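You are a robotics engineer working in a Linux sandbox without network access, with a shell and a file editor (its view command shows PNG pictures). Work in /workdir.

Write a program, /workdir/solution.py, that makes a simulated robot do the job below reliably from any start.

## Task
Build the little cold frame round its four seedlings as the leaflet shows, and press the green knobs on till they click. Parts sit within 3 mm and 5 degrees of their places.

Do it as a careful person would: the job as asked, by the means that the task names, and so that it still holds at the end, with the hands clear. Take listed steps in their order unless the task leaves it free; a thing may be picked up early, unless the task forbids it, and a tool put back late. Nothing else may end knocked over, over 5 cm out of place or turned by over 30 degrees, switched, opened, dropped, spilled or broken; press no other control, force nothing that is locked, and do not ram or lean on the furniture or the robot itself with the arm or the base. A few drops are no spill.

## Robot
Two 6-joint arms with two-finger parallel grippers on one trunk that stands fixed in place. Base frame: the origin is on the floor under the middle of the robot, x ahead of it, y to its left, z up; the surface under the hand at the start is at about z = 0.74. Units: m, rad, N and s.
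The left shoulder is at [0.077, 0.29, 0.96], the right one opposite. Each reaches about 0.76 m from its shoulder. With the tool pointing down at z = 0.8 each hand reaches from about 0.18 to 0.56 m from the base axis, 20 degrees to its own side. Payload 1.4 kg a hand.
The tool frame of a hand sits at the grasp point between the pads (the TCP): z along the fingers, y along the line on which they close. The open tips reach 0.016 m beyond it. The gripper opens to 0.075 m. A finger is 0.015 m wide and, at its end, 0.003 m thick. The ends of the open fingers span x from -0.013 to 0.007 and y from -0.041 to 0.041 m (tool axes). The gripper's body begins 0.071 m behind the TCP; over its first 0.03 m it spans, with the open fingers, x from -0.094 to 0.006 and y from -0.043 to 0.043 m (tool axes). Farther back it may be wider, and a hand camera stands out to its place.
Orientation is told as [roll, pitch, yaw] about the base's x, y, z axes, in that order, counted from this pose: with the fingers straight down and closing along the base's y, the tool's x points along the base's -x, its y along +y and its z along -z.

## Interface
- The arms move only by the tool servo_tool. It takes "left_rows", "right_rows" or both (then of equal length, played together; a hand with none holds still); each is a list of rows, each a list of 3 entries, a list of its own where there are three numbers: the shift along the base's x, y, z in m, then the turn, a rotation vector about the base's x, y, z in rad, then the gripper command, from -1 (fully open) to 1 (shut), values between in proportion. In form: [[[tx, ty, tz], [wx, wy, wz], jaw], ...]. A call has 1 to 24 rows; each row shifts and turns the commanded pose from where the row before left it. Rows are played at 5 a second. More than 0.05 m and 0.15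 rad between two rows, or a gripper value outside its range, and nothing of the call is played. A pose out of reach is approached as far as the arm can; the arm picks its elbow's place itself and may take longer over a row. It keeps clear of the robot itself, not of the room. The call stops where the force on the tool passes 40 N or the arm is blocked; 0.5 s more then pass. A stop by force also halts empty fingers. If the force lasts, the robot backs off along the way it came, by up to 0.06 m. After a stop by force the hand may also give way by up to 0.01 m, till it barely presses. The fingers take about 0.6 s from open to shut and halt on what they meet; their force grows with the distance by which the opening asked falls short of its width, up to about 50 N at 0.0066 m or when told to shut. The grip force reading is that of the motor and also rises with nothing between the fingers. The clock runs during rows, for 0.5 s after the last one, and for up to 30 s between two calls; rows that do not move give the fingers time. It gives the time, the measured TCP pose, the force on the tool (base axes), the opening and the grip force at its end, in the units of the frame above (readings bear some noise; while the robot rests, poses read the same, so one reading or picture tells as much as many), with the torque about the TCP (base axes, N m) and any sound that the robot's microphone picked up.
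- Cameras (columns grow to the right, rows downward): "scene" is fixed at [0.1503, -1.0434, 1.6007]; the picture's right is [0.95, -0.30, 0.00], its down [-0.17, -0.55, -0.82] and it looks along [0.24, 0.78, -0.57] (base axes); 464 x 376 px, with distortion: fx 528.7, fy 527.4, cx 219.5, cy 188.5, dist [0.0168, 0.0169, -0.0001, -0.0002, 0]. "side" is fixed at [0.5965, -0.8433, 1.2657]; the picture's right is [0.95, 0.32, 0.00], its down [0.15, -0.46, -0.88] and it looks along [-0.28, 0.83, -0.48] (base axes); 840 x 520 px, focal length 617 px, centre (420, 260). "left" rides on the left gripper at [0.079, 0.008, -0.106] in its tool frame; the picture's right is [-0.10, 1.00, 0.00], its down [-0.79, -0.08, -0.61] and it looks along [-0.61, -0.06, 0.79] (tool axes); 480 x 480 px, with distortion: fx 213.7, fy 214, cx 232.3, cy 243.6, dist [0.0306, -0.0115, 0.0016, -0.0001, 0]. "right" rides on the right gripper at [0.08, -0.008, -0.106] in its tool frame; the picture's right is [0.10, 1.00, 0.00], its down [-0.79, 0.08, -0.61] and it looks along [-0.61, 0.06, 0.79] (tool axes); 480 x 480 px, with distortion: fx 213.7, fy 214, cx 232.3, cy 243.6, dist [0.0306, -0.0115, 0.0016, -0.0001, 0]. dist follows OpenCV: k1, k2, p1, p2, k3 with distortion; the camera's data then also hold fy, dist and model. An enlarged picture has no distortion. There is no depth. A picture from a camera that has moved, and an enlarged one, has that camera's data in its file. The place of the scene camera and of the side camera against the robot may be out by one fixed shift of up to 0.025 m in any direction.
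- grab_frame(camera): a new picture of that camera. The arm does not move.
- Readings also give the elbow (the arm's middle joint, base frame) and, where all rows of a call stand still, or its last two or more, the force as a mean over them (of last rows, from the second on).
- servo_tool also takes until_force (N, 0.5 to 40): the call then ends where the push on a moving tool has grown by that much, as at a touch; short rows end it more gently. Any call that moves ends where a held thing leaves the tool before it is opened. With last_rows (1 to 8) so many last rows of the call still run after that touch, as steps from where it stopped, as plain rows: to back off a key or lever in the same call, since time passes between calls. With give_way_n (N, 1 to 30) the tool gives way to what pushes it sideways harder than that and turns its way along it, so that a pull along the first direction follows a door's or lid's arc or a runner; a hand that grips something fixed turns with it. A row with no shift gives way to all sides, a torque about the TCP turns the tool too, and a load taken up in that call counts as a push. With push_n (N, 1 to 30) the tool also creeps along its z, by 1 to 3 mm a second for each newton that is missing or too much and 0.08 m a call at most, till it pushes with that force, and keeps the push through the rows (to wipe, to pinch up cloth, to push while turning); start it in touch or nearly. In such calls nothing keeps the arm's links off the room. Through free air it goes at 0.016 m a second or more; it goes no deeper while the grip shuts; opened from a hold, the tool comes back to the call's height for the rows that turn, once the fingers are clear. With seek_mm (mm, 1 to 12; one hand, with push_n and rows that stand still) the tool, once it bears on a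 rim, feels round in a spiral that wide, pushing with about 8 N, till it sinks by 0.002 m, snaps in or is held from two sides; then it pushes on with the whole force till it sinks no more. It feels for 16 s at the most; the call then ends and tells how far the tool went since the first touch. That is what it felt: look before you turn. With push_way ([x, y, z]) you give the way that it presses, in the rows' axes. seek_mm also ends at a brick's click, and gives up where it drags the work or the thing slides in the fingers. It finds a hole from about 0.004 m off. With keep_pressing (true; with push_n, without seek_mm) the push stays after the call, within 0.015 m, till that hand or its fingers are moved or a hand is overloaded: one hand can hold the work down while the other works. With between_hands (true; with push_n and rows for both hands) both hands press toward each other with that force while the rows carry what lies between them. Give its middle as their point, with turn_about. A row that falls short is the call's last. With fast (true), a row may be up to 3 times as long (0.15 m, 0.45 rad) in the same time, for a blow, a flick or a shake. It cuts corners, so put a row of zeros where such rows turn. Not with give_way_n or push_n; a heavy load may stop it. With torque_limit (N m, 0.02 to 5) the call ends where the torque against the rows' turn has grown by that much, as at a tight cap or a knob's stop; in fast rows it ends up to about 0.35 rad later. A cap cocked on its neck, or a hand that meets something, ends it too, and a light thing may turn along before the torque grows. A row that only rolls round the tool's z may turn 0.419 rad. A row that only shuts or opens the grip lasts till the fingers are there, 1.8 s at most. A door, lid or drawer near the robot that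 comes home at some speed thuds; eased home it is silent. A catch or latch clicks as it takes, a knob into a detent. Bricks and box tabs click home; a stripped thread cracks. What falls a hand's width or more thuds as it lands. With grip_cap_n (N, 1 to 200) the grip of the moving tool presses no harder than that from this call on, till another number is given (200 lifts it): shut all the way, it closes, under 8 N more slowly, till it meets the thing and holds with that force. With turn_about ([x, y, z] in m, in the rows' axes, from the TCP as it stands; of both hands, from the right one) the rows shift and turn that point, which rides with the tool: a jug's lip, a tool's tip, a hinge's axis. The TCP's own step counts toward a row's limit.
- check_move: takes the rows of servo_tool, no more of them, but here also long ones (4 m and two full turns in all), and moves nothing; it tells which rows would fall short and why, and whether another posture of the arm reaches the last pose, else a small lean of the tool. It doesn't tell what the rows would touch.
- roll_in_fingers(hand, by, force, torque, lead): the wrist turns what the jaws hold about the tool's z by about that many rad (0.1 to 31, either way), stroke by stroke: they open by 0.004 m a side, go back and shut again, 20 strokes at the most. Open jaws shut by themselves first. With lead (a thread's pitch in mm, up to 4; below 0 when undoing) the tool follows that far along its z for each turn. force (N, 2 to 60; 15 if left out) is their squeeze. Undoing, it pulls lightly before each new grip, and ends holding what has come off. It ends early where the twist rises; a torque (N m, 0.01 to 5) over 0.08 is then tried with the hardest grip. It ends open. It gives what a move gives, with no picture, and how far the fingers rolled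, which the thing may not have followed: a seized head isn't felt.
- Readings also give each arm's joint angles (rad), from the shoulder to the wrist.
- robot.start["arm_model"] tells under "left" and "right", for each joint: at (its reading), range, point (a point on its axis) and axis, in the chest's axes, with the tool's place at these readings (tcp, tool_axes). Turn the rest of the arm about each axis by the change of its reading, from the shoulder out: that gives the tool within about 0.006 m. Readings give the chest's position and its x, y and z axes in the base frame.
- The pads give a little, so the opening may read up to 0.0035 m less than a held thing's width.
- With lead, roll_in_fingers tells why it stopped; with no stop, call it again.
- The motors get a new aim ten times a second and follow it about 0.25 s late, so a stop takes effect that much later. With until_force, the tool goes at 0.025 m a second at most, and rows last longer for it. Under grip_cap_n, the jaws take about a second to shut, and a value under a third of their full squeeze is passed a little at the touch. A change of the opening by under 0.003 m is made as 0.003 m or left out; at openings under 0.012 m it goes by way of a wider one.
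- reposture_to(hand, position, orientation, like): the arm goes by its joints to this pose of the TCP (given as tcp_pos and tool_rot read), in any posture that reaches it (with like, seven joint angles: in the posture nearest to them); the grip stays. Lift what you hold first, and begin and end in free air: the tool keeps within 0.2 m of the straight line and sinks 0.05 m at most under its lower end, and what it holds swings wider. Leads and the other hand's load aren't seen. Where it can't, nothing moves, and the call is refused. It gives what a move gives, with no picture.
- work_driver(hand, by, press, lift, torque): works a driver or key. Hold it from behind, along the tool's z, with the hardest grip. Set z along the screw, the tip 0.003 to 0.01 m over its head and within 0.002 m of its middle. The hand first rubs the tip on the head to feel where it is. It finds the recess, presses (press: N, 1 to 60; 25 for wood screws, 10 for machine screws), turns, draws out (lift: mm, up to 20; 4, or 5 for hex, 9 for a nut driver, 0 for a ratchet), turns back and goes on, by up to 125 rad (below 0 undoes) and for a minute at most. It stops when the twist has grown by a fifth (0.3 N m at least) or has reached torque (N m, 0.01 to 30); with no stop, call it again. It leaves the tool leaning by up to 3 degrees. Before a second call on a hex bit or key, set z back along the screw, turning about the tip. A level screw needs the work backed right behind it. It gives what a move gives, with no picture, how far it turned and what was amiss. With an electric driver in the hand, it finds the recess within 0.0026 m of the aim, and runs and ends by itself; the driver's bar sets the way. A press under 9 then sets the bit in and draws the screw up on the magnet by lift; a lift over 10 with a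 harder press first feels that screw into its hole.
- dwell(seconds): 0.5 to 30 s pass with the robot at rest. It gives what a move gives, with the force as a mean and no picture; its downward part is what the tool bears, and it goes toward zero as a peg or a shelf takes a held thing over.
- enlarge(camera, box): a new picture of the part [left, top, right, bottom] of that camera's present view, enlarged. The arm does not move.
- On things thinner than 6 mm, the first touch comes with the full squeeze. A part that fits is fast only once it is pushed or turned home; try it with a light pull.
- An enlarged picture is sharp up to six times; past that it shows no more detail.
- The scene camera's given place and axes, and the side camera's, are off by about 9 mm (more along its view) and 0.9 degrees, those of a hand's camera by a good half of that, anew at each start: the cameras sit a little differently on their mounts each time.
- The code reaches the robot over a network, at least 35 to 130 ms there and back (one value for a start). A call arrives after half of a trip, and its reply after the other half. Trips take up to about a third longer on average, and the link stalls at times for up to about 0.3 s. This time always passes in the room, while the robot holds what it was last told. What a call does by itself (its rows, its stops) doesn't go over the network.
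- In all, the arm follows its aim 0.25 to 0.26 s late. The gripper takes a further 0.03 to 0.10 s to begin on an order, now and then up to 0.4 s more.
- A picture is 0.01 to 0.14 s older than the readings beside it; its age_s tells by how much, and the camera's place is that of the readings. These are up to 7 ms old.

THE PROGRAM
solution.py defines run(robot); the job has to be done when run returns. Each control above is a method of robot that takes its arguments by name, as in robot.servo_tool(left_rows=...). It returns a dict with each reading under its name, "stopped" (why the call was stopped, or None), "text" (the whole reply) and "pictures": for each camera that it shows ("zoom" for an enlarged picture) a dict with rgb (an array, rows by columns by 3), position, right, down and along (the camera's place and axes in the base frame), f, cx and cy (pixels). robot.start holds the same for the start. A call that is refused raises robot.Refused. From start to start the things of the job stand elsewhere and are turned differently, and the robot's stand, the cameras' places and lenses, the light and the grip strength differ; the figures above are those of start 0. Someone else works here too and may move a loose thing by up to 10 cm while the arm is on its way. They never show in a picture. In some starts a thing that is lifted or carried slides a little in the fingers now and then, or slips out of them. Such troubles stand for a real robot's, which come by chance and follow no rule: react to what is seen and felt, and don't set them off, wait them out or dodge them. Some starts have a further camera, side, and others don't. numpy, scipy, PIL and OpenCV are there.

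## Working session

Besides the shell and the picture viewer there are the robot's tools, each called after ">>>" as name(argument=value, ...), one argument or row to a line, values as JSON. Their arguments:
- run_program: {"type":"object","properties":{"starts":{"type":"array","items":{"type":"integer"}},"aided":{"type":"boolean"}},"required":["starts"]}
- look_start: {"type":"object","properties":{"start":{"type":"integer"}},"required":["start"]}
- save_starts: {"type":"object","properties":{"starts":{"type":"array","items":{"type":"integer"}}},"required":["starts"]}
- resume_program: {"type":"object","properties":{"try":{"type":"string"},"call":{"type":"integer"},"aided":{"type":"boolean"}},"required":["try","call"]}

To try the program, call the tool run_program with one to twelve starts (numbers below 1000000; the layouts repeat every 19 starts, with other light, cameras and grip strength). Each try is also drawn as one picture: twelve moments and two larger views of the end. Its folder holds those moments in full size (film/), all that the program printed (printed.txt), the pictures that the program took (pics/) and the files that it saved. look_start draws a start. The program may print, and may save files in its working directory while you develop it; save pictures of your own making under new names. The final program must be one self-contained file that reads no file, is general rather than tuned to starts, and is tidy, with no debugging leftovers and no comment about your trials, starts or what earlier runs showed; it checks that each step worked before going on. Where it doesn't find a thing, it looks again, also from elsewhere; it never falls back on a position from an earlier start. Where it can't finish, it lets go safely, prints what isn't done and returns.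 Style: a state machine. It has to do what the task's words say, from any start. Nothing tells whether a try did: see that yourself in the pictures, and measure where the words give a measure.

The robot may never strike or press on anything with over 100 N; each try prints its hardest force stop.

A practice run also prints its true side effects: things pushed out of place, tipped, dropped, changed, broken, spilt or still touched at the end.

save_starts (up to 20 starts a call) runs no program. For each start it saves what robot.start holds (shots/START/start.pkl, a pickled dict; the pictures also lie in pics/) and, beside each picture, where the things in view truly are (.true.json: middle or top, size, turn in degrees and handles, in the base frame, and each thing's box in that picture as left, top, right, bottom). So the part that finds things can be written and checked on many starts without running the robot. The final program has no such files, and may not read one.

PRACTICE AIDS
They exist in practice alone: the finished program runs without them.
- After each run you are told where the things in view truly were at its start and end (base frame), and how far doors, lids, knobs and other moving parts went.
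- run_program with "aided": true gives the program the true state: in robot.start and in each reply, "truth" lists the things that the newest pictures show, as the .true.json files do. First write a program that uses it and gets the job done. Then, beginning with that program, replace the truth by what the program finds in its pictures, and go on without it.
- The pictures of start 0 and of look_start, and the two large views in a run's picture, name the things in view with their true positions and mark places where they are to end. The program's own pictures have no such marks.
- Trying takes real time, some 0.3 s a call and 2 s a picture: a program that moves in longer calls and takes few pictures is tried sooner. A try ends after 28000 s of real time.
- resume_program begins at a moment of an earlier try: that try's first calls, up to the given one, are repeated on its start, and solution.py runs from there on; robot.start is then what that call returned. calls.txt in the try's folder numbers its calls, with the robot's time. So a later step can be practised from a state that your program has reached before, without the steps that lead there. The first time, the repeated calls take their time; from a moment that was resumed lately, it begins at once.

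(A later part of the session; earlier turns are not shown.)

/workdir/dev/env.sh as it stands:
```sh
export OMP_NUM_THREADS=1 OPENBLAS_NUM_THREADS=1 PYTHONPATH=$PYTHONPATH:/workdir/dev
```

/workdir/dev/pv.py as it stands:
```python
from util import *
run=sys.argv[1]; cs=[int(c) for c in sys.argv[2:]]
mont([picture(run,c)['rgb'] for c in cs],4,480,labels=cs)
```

View /workdir/view/a.png

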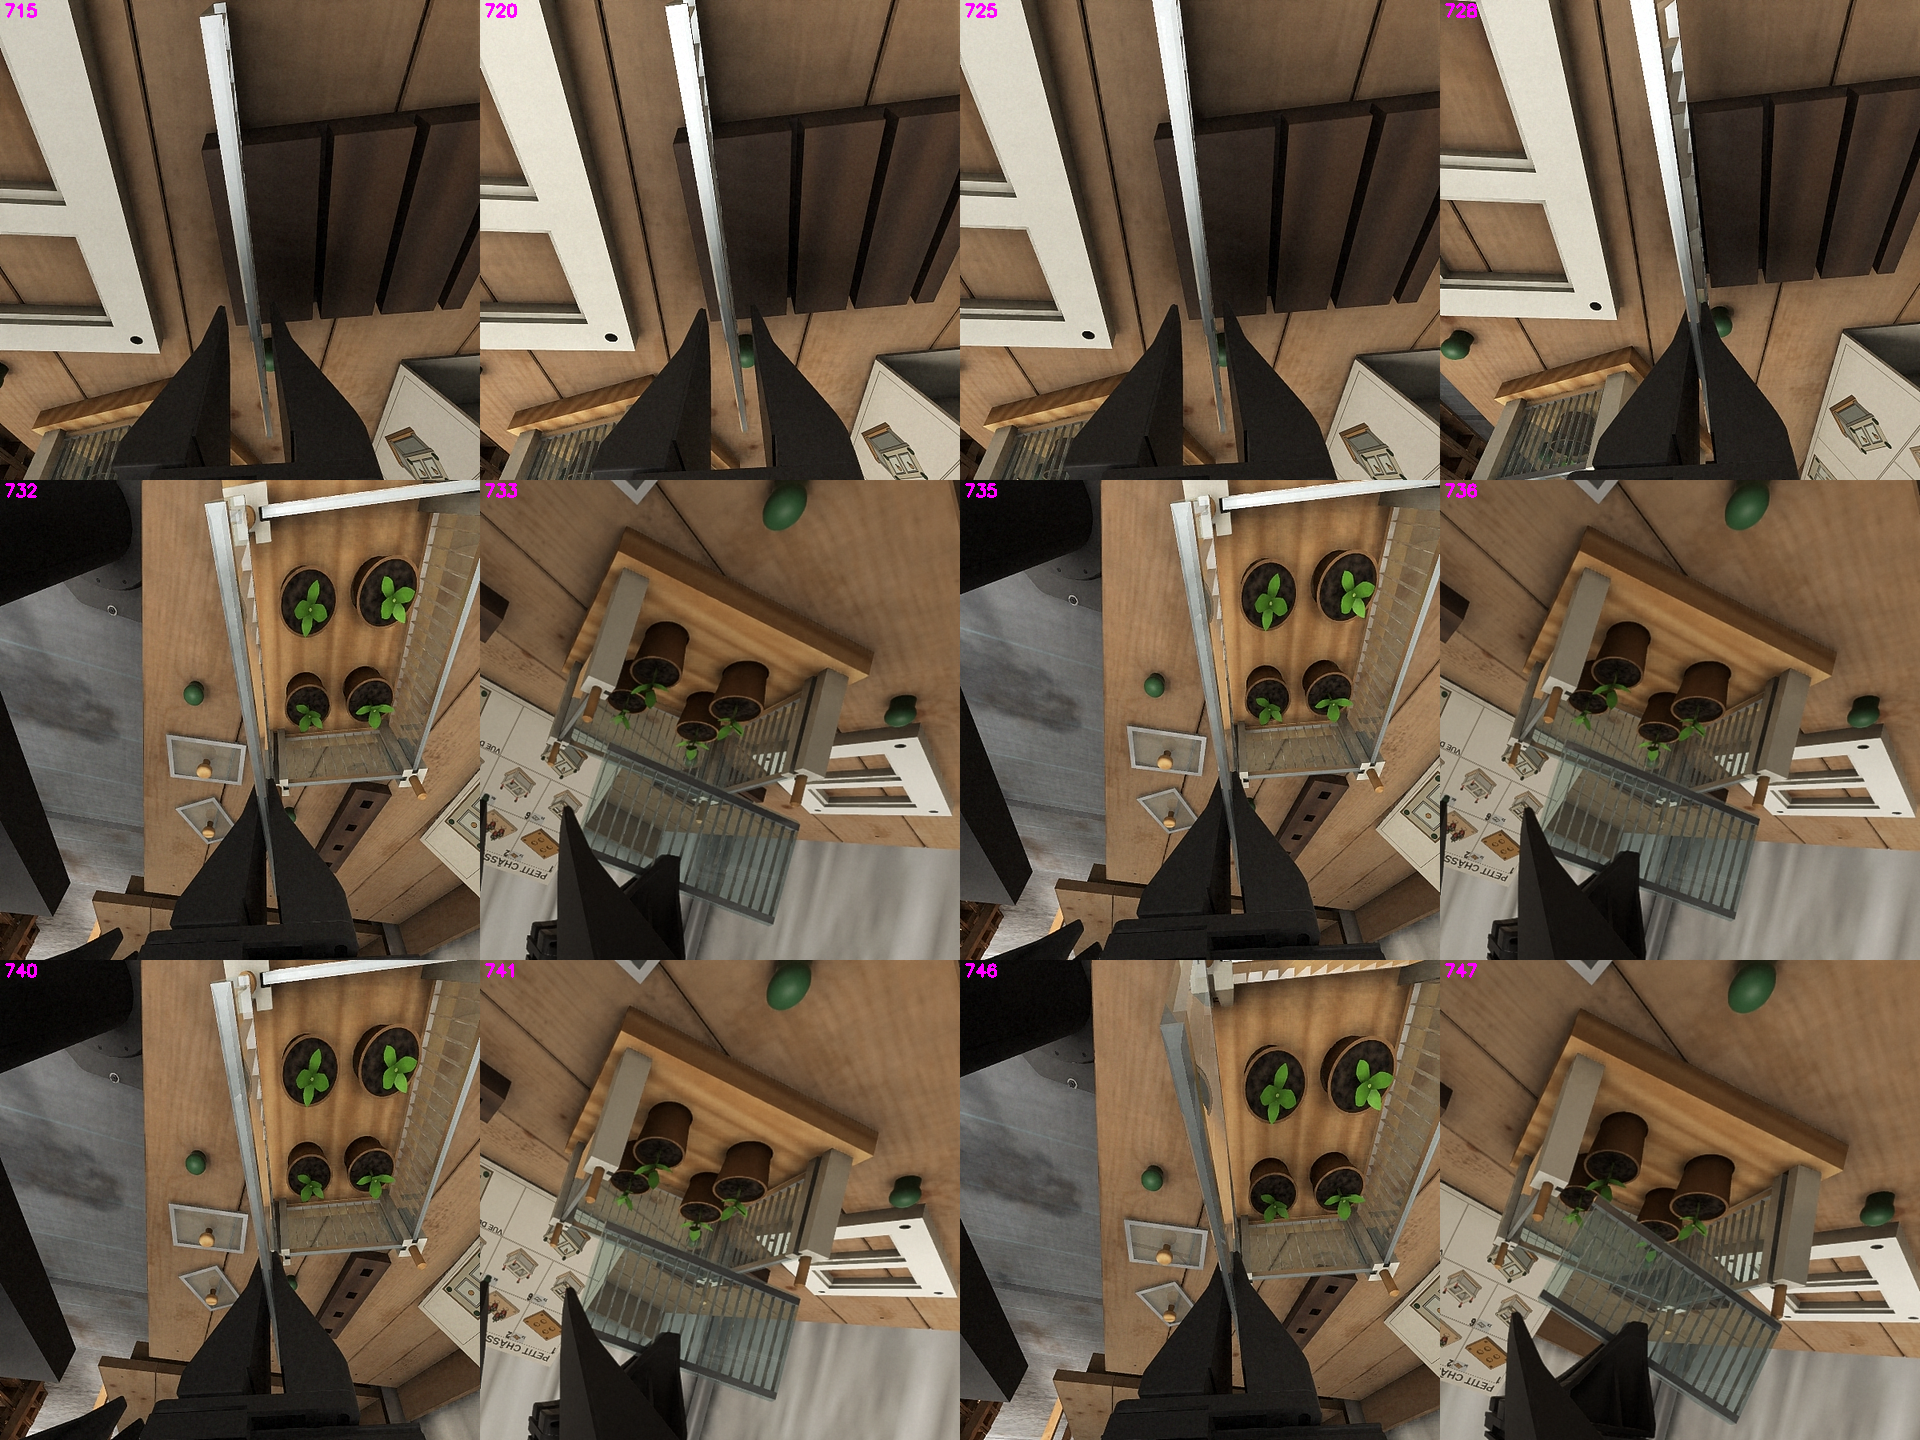

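```bash
cd /workdir/dev; . ./env.sh; python pv.py 071_start203 752 753 758 759 764 765 767 768 770 771 775 776 778 779 781 782
```

```text
(no output)
```

View /workdir/view/a.png

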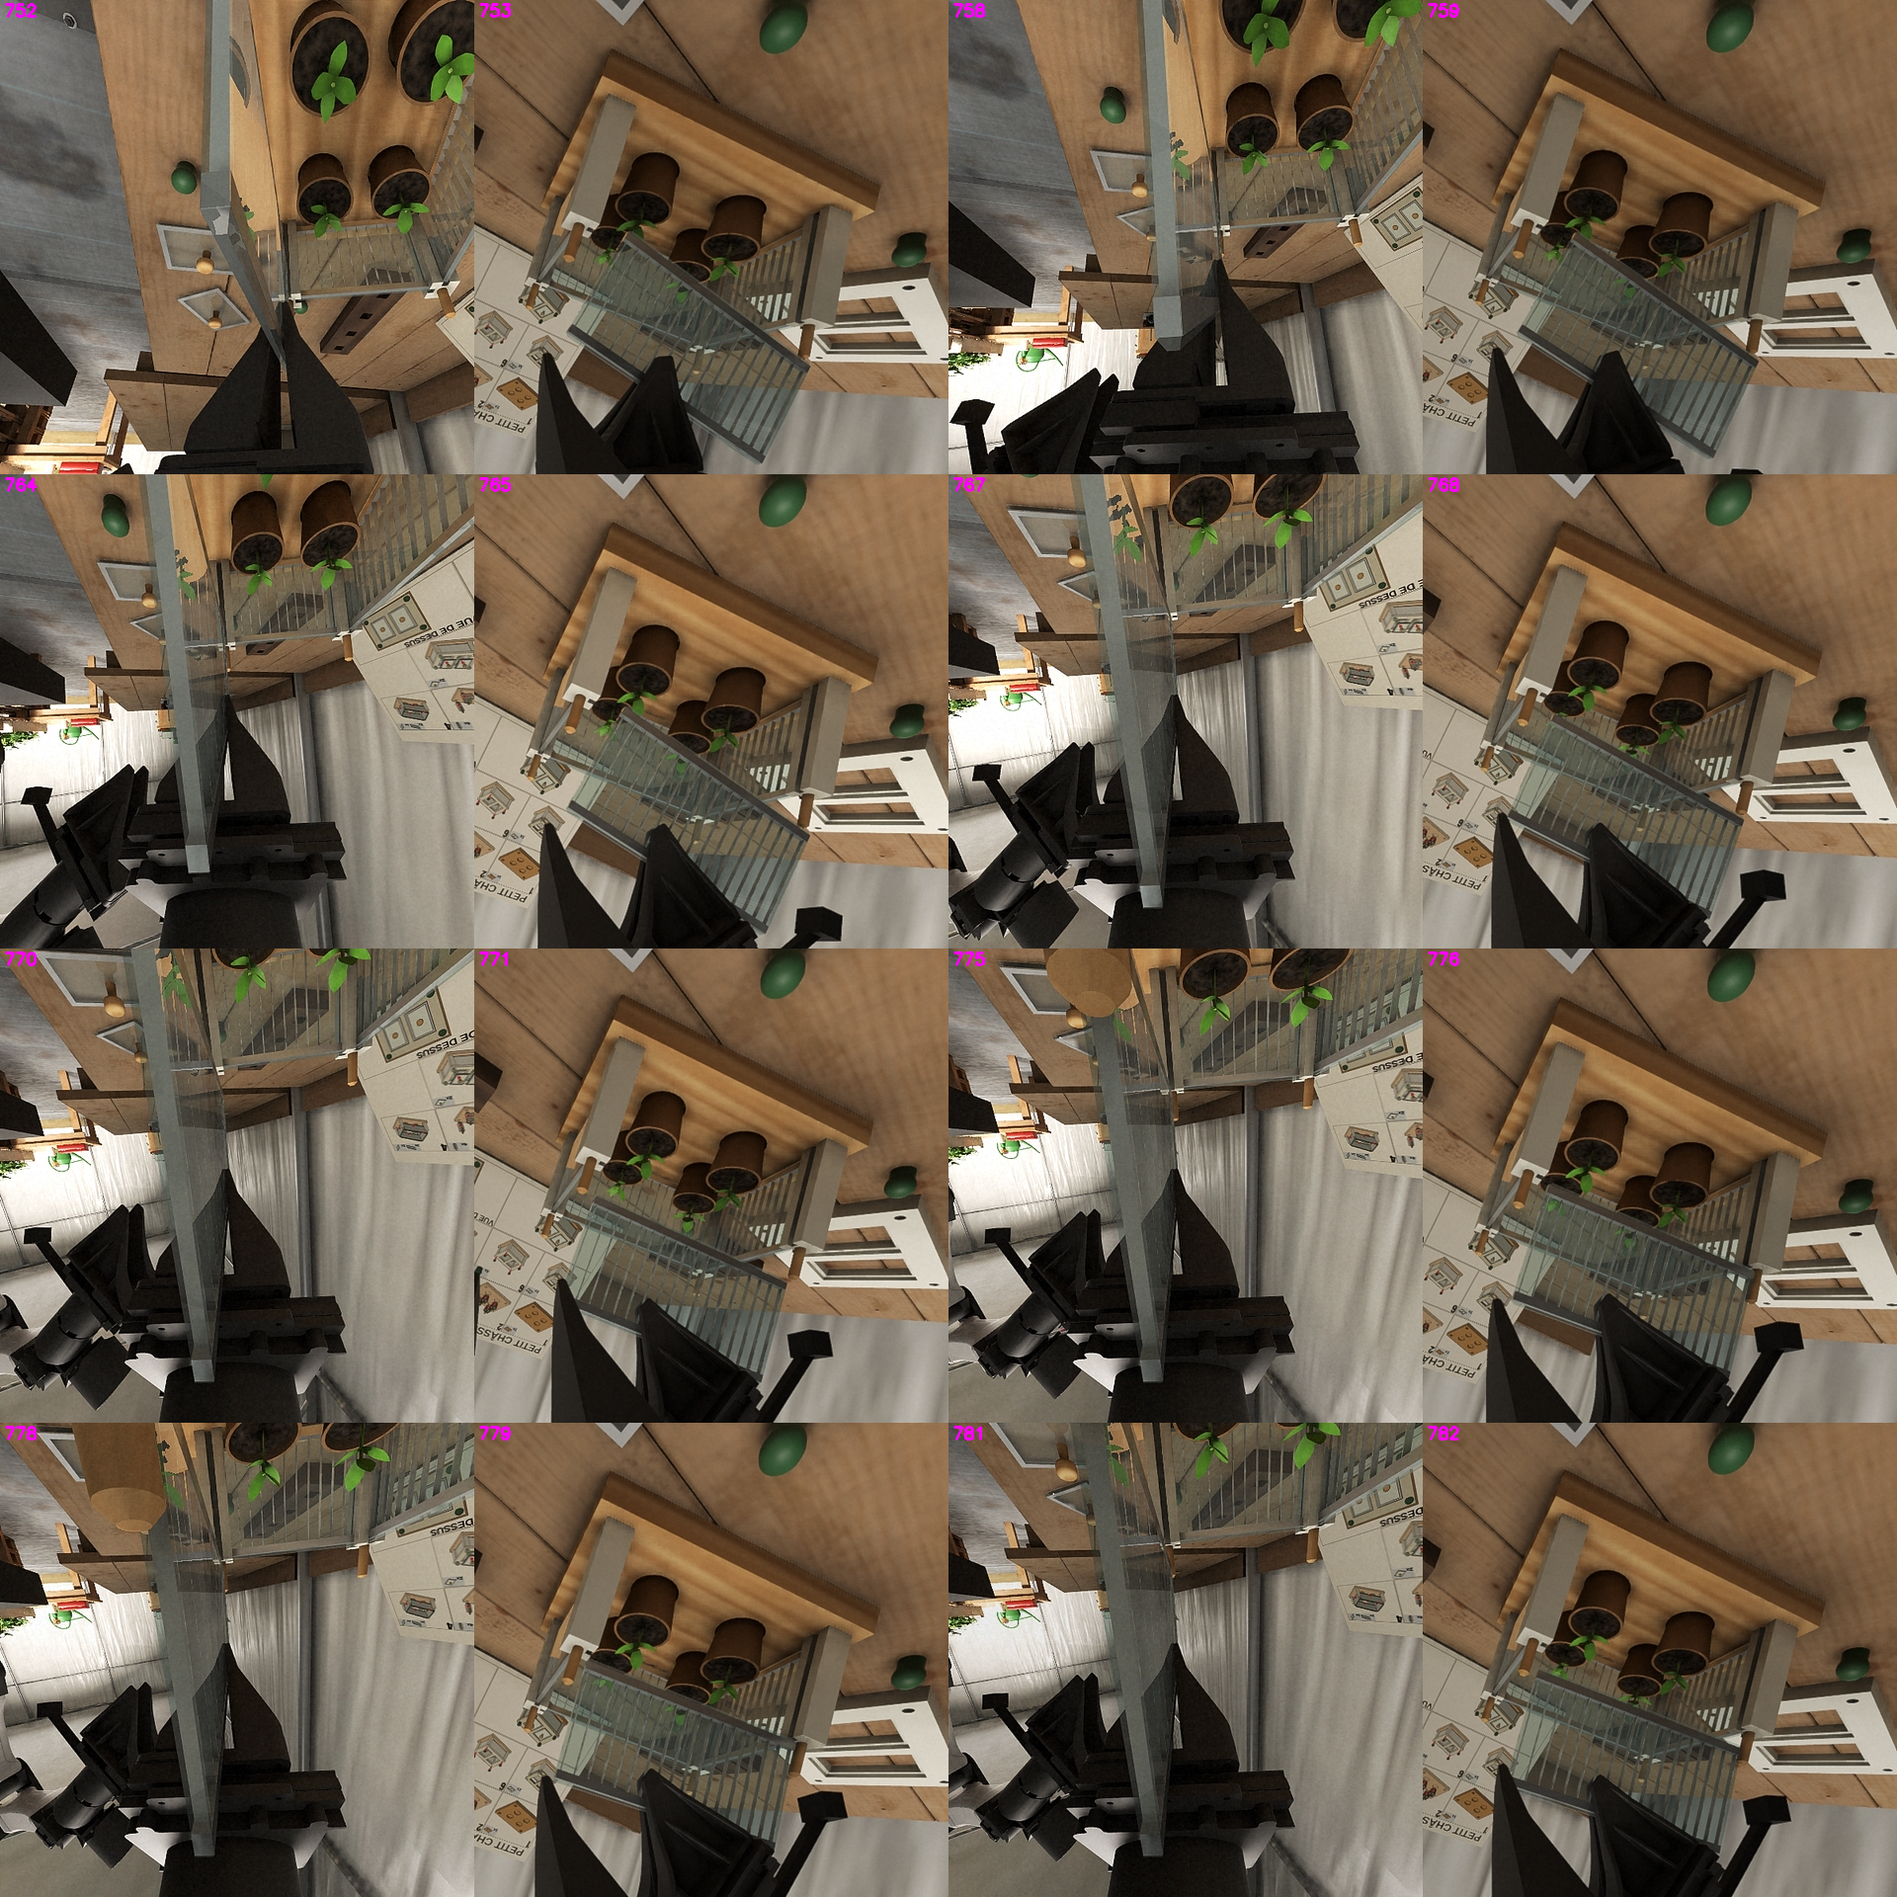

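```bash
cd /workdir; cat src/b_shapes.py | sed -n 1,330p
```

```text
from a_geometry import *

# ----------------------------------------------------------------------------
# Shapes. They are written down in millimetres.
# ----------------------------------------------------------------------------

ANY, PINE, PALE, GREEN, BLACK = (0, 0, 0), (1, 1, 0), (0, 0, 1), (-1, 0, 0), (-1, -1, -1)


def block(x, y, z):
    """Corners of a box; each argument is a half size or a range."""
    return grid(*[(-a, a) if np.isscalar(a) else a for a in (x, y, z)])


def ring(radius, z, x=0.0, y=0.0, count=12):
    angle = np.arange(count) * 2 * np.pi / count
    return np.stack([x + radius * np.cos(angle), y + radius * np.sin(angle), z + 0 * angle], 1)


def drum(*profile, x=0.0, count=12):
    return np.vstack([ring(radius, z, x, count=count) for z, radius in profile])


def oblong(half_x, half_y, z, x=0.0, y=0.0):
    return np.array([(x + a * half_x, y + b * half_y, z) for a, b in ((-1, -1), (1, -1), (1, 1), (-1, 1))])


def line(start, end, tint=ANY, spacing=4.0):
    """Edge samples: place, direction, and the colour that grows toward the left of the edge."""
    start, end = np.array(start, float), np.array(end, float)
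    length = norm(end - start)
    count = max(1, round(length / spacing))
    along = 0.5 + ((np.arange(count) + 0.5) / count - 0.5) * max(0.0, 1 - 1 / length)
    places = (start + along[:, None] * (end - start)) * MM
    return np.hstack([places, np.tile(np.r_[unit(end - start), tint], (count, 1))])


def outline(corners, tint=ANY, spacing=4.0):
    return np.vstack([line(a, b, tint, spacing) for a, b in zip(corners, np.roll(corners, -1, 0))])


def circle(radius, z, x=0.0, y=0.0, tint=ANY, count=24):
    along = np.cross((0, 0, 1), ring(1, 0, count=count))
    return np.hstack([ring(radius, z, x, y, count) * MM, along, np.tile(tint, (count, 1))])


def uprights(corners, height, spacing=4.0):
    return np.vstack([line(corner, corner + np.array([0, 0, height]), ANY, spacing) for corner in corners])


def skin(corners, spacing):
    """Points spread over the surface of a convex solid."""
    points = []
    for triangle in corners[ConvexHull(corners).simplices]:
        count = int(norm(triangle - np.roll(triangle, 1, 0)).max() / spacing * 1.5) + 1
        shares = grid(range(count + 1), range(count + 1))
        shares = shares[shares.sum(1) <= count] / count
        points.append(triangle[0] + shares @ (triangle[1:] - triangle[0]))
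    points = np.vstack([corners] + points)
    kept = np.unique(np.round(points / spacing), axis=0, return_index=True)[1]
    return points[np.union1d(kept, np.arange(len(corners)))]


class Shape:
    """Convex solids for collisions and shadows, edges for fitting, colour marks for searching.

    cones: (z0, r0, z1, r1) and heads: (profile, tint), both round the z axis, give edges that depend on the eye.
    marks: (colour map, weight, points); symmetry: the turn that leaves the look unchanged, 0 for any.
    """

    def __init__(self, solids, edges=(), cones=(), heads=(), marks=(), symmetry=np.pi, spacing=10.0):
        self.solids = [np.array(corners, float) * MM for corners in solids]
        faces = [np.unique(ConvexHull(corners).equations.round(6), axis=0) for corners in self.solids]
        self.planes = np.stack([np.resize(f, (max(map(len, faces)), 4)) for f in faces])
        self.skin = np.vstack([skin(corners, spacing * MM) for corners in self.solids])
        self.centre = (self.skin.min(0) + self.skin.max(0)) / 2
        self.radius = norm(self.skin - self.centre).max()
        self.edges = np.vstack([np.zeros((0, 9)), *edges])
        self.cones = np.array(cones) * MM
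        self.heads = [(drum(*profile, count=36), tint) for profile, tint in heads]
        self.marks = [(name, weight, np.array(points, float) * MM) for name, weight, points in marks]
        self.symmetry, self.opaque = symmetry, self

    def edges_from(self, eye):
        edges = [self.edges]
        for z0, r0, z1, r1 in self.cones:
            share, side = grid(np.linspace(0.1, 0.9, max(3, int((z1 - z0) / 0.0025))), (-1, 1)).T
            z, radius, slope = z0 + share * (z1 - z0), r0 + share * (r1 - r0), (r0 - r1) / (z1 - z0)
            cosine = (radius + slope * (z - eye[2])) / (norm(eye[:2]) + 1e-6)
            angle = np.arctan2(eye[1], eye[0]) + side * np.arccos(cosine.clip(-1, 1))
            places = np.stack([radius * np.cos(angle), radius * np.sin(angle), z], 1)
            along = unit(np.cross(np.stack([np.cos(angle), np.sin(angle), slope + 0 * z], 1), places - eye))
            edges.append(np.hstack([places, along, 0 * along])[abs(cosine) < 0.95])
        for points, tint in self.heads:
            rays = points * MM - eye
            forward = unit(rays.mean(0))
            across = unit(np.cross(forward, (0.01, 0.02, 1)))
            rim = points[ConvexHull(rays @ np.c_[np.cross(forward, across), across] / (rays @ forward)[:, None]).vertices]
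            edges.append(outline(rim, tint, 1.8))
        return np.vstack(edges)

    def distance(self, points):
        """Distance of points in the shape's frame from it; too small off the corners, below 0 inside."""
        return (self.planes[..., :3] @ points.T + self.planes[..., 3:]).max(1).min(0)

    def hides(self, points, eye, margin):
        """Which points the shape, grown by the margin, hides from the eye."""
        normals, offsets = self.planes[..., :3], self.planes[..., 3] - margin
        height = np.einsum('nk,spk->nsp', points, normals) + offsets
        rate = normals @ eye + offsets - height
        crossing = -height / np.where(rate == 0, 1e-12, rate)
        enter = np.where(rate < 0, crossing, 0).max(-1).clip(0, None)
        leave = np.where(rate >= 0, crossing, 1).min(-1).clip(None, 1)
        return (enter < leave).any(-1)


CORNERS = [(95, 65), (-95, 65), (-95, -65), (95, -65)]
WELLS = [(42, 30), (-42, 30), (-42, -30), (42, -30)]
POST_HOLES = [-84, -28, 28, 84]
PANE_SLOTS = [-60, -20, 20, 60]
BOARD, POST_HEIGHT, PEG_TOP, TENON, FRAME_HEIGHT, PANE_HEIGHT = 22.0, 92.0, 119.0, 15.0, 16.0, 91.0
WELL_DEPTH, SLOT_FLOOR, SLOT_TOP, LEDGE = 10.0, 6.0, 24.0, 10.3


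def border(half_x, half_y, z):
    return outline(oblong(half_x, half_y, z), spacing=25)[:, :3] / MM


def base_shape():
    """The origin is in the middle of the top face."""
    edges = [outline(oblong(115, 85, 0), PINE)]
    edges += [outline(oblong(7.3, 7.3, 0, x, y)[::-1], PINE, 2.5) for x, y in CORNERS]
    edges += [circle(19.4, 0, x, y) for x, y in WELLS]
    marks = [('pine', 1, border(105, 75, 0)), ('pine', -1, border(130, 100, 0))]
    return Shape([block(115, 85, (-BOARD, 0))], edges, marks=marks, spacing=15)


def pot_shape():
    edges = [circle(23, 46, count=36), circle(20.9, 46, count=36), circle(17, 0, count=36)]
    marks = [('leaf', 1, ring(4, 62, count=4)), ('dark', 0.5, ring(12, 41, count=6)), ('dark', 0.3, ring(8, 14, count=4))]
    solids = [drum((0, 17), (46, 23)), drum((52, 3), (62, 17), (72, 10))]
    return Shape(solids, edges, cones=[(0, 17, 46, 23)], marks=marks, symmetry=0, spacing=8)


def post_shape():
    """The origin is at the shoulder; the grooves face +x and +y."""
    section = np.array([(-11, -11), (11, -11), (11, -2.65), (6, -2.65), (6, 2.65), (11, 2.65), (11, 11),
                        (2.65, 11), (2.65, 6), (-2.65, 6), (-2.65, 11), (-11, 11)])
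    foot = np.c_[section, np.zeros(12)]
    edges = [outline(foot + (0, 0, POST_HEIGHT), ANY, 2), uprights(foot[[0, 1, 2, 5, 6, 7, 10, 11]], POST_HEIGHT, 6)]
    edges += [line(foot[k], foot[(k + 1) % 12], ANY, 2) for k in (0, 1, 5, 6, 10, 11)]
    edges += [outline(oblong(7, 7, 2 - TENON), ANY, 2), uprights(oblong(7, 7, 2 - TENON), TENON - 2, 2)]
    solids = [block(11, 11, (0, POST_HEIGHT)), block(7, 7, (2 - TENON, 0)),
              drum((POST_HEIGHT, 4), (PEG_TOP - 2, 4), (PEG_TOP, 2))]
    marks = [('pale', 1, grid([-6], [0], range(8, 92, 15))), ('pale', -0.6, grid([0], (-28, 28), range(8, 92, 25))),
             ('pale', -0.3, grid([0], [0], (-18, 112)))]
    return Shape(solids, edges, [(POST_HEIGHT, 4, PEG_TOP - 2, 4)], marks=marks, symmetry=2 * np.pi, spacing=7)


def pane_shape(length):
    """The origin is in the middle of the lower edge, which runs along x. Only the two strips and the ribs are opaque."""
    strips, ribs = [(3, 9), (83, 89)], np.linspace(-1, 1, round(length / 10)) * (length / 2 - 3)
    edges = [uprights(oblong(0.35, 1.7, 10, x), 72, 18) for x in ribs]
    for low, high in strips:
        for z in (low, high):
            corners = oblong(length / 2, 2.1, z)
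            edges += [line(corners[k], corners[(k + 1) % 4], ANY, 1.2 if k % 2 else 6) for k in range(4)]
        edges.append(uprights(oblong(length / 2, 2.1, low), high - low, 2))
    shape = Shape([block(length / 2, 2.1, (0, PANE_HEIGHT))], edges, spacing=8)
    shape.opaque = Shape([block(length / 2, 2.1, strip) for strip in strips]
                         + [block((x - 0.35, x + 0.35), 1.7, (9, 83)) for x in ribs])
    return shape


def frame_shape():
    edges = [outline(oblong(110, 80, FRAME_HEIGHT), PALE), outline(oblong(110, 80, 0), ANY, 6), uprights(oblong(110, 80, 0), FRAME_HEIGHT, 2)]
    edges += [circle(4.6, FRAME_HEIGHT, x, y, BLACK, 12) for x, y in CORNERS]
    edges += [outline(oblong(36.5, 52, FRAME_HEIGHT, x)) for x in (-44.5, 44.5)]
    rails = [(110, (-80, -52)), (110, (52, 80)), ((-110, -81), 52), ((81, 110), 52), (8, 52)]
    solids = [block(x, y, (0, FRAME_HEIGHT)) for x, y in rails]
    solids += [block(x, y, (0, 10.3)) for x, y in [(81, (-52, -47)), (81, (47, 52)), ((-81, -76), 47), ((76, 81), 47), (13, 47)]]
    marks = [('pale', 1, np.vstack([border(100, 70, 16), grid([0], (-30, 0, 30), [16])])),
             ('pale', -0.5, border(126, 96, 8)), ('pale', -0.5, grid((-45, 45), (-20, 0, 20), [5]))]
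    return Shape(solids, edges, marks=marks, spacing=12)


def knob_shape():
    head = [(9, 9), (12, 10.4), (16, 11), (20.3, 10), (24, 6.4), (25, 0.5)]
    marks = [('knob', 1, np.vstack([ring(4, 16, count=4), [(0, 0, 8)]])), ('knob', -1, ring(24, 14, count=8))]
    return Shape([drum((0, 9), (9, 9)), drum(*head)], [circle(9, 0, count=36)], [(0, 9, 9, 9)], [(head, GREEN)], marks, symmetry=0, spacing=6)


def lid_shape():
    head = [(17.3, 5), (18.5, 8), (20.5, 9.8), (26.5, 10), (29.5, 8.5), (31.5, 4)]
    edges = [outline(oblong(35.5, 51, 4), ANY, 4), outline(oblong(29.2, 44.7, 4), ANY, 4), circle(4.7, 4)]
    marks = [('pale', 1, border(31, 46.5, 4)), ('pale', -0.7, border(44, 60, 2)), ('pale', -0.3, [(0, 0, 26)])]
    solids = [block(35.5, 51, (0, 4)), drum((4, 4.7), (17.3, 4.7)), drum(*head)]
    return Shape(solids, edges, [(4, 4.7, 16.3, 4.7)], [(head, ANY)], marks)


def post_rack_shape():
    """The posts stand in a row along y."""
    edges = [outline(oblong(28, 110, BOARD)), outline(oblong(28, 110, 0), BLACK)]
    marks = [('pale', 1, grid([0], POST_HOLES, (45, 75, 105))), ('dark', 0.7, border(21, 103, BOARD)),
             ('pale', -0.3, grid([0], (-120, -56, 0, 56, 120), [105]))]
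    return Shape([block(28, 110, (0, BOARD))], edges, marks=marks, spacing=15)


def pane_rack_shape():
    """The slots run along x; the long panes stand toward +y."""
    edges = [outline(oblong(55, 75, SLOT_TOP)), outline(oblong(55, 75, 0), BLACK), uprights(oblong(55, 75, 0), SLOT_TOP)]
    edges += [line((-55, y + side, SLOT_TOP), (55, y + side, SLOT_TOP), ANY, 8) for y in PANE_SLOTS for side in (-2.65, 2.65)]
    panes = np.vstack([grid(np.linspace(-1, 1, 4) * (80 if y > 0 else 50), [y], (30, 90)) for y in PANE_SLOTS])
    marks = [('pale', 1, panes), ('pale', -0.7, np.vstack([border(105, 85, 90), grid((-80, 80), [-55], (30, 90))])),
             ('dark', 0.3, border(50, 70, 12))]
    return Shape([block(55, 75, (0, SLOT_TOP))], edges, marks=marks, symmetry=2 * np.pi, spacing=15)


def leaflet_shape():
    """The origin is in the middle of the lower edge; the sheet leans back toward +x."""
    def on_sheet(points):
        return carry(turn('y', -60 * DEG), np.array(points, float))

    sheet = on_sheet(oblong(148, 208, 0, x=148))
    marks = [('pale', 1, on_sheet(grid((20, 60, 130), (-195, -100, 0, 100, 195), [0]))),
             ('pale', -0.5, grid((-25, -10), (-180, -90, 0, 90, 180), [0])),
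             ('pale', -0.3, on_sheet(grid((10, 30), (-235, 235), [0])))]
    return Shape([np.vstack([sheet, oblong(90, 208, 0, x=90)])], [outline(sheet, ANY, 10)], marks=marks,
                 symmetry=2 * np.pi, spacing=60)


SHAPES = {'base': base_shape(), 'pot': pot_shape(), 'post': post_shape(), 'long pane': pane_shape(177),
          'short pane': pane_shape(117), 'frame': frame_shape(), 'knob': knob_shape(), 'lid': lid_shape(),
          'post rack': post_rack_shape(), 'pane rack': pane_rack_shape(), 'leaflet': leaflet_shape()}


def resting(kind, tilt):
    """The part leaning by so many degrees, with its middle over the origin and its lowest point at height 0."""
    pose, shape = turn('y', tilt * DEG), SHAPES[kind]
    return shift(*-carry(pose, shape.centre[None])[0, :2], -carry(pose, shape.skin)[:, 2].min()) @ pose


# The ways in which a kind of part can rest on the table. A knob stays on any side of its round head.
STANDING, LEANING = np.eye(4), 8 * DEG
RESTS = {'pot': [STANDING, resting('pot', 82.6)], 'post': [resting('post', 90), resting('post', 0)], 'frame': [STANDING], 'lid': [STANDING],
         'knob': [STANDING] + [resting('knob', tilt) for tilt in (83, 110, 140, 170)]}


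class Node:
    """Has a pose, and may ride on a parent node at an offset."""

    def __init__(self, offset, parent=None):
        self.offset, self.parent = offset, parent

    @property
    def pose(self):
        return self.offset if self.parent is None else self.parent.pose @ self.offset

    def ride(self, parent):
        self.offset, self.parent = self.pose if parent is None else inverse(parent.pose) @ self.pose, parent

    def rides_on(self, node):
        return self is node or (self.parent is not None and self.parent.rides_on(node))


class Thing(Node):
    def __init__(self, kind, offset, parent=None, shape=None):
        super().__init__(offset, parent)
        self.kind, self.shape = kind, shape or SHAPES[kind]

    def middle(self):
        return carry(self.pose, self.shape.centre[None])[0]

    def mark(self):
        """The middle of its first colour mark."""
        return carry(self.pose, self.shape.marks[0][2]).mean(0)

    def leans(self):
        return lean(self.pose) > LEANING

    def corners(self):
        return carry(self.pose, np.vstack(self.shape.solids))

    def hides(self, points, eye):
        inward = inverse(self.pose)
        return self.shape.opaque.hides(carry(inward, points), carry(inward, eye[None])[0], 0.5 * MM)


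def clearance(movers, things, table=True, enough=0.04):
    """For each of the movers' stacked poses the least distance from the table and the things, exact up to enough."""
    least, boxes = enough, [(thing, thing.corners().min(0) - enough, thing.corners().max(0) + enough) for thing in things]
    for mover in movers:
        poses = mover.pose.reshape(-1, 4, 4)
        points = poses[:, :3, :3] @ mover.shape.skin.T + poses[:, :3, 3:]
        lows, highs = points.min(2), points.max(2)
        least = np.minimum(least, lows[:, 2] - TABLE * table)
        for thing, low, high in boxes:
            close = np.flatnonzero(((highs > low) & (lows < high)).all(1))
            if len(close):
                rows, columns = np.nonzero(((points[close] > low[:, None]) & (points[close] < high[:, None])).all(1))
                inside = carry(inverse(thing.pose), points[close[rows], :, columns])
                np.minimum.at(least, close[rows], thing.shape.distance(inside))
    return least
```

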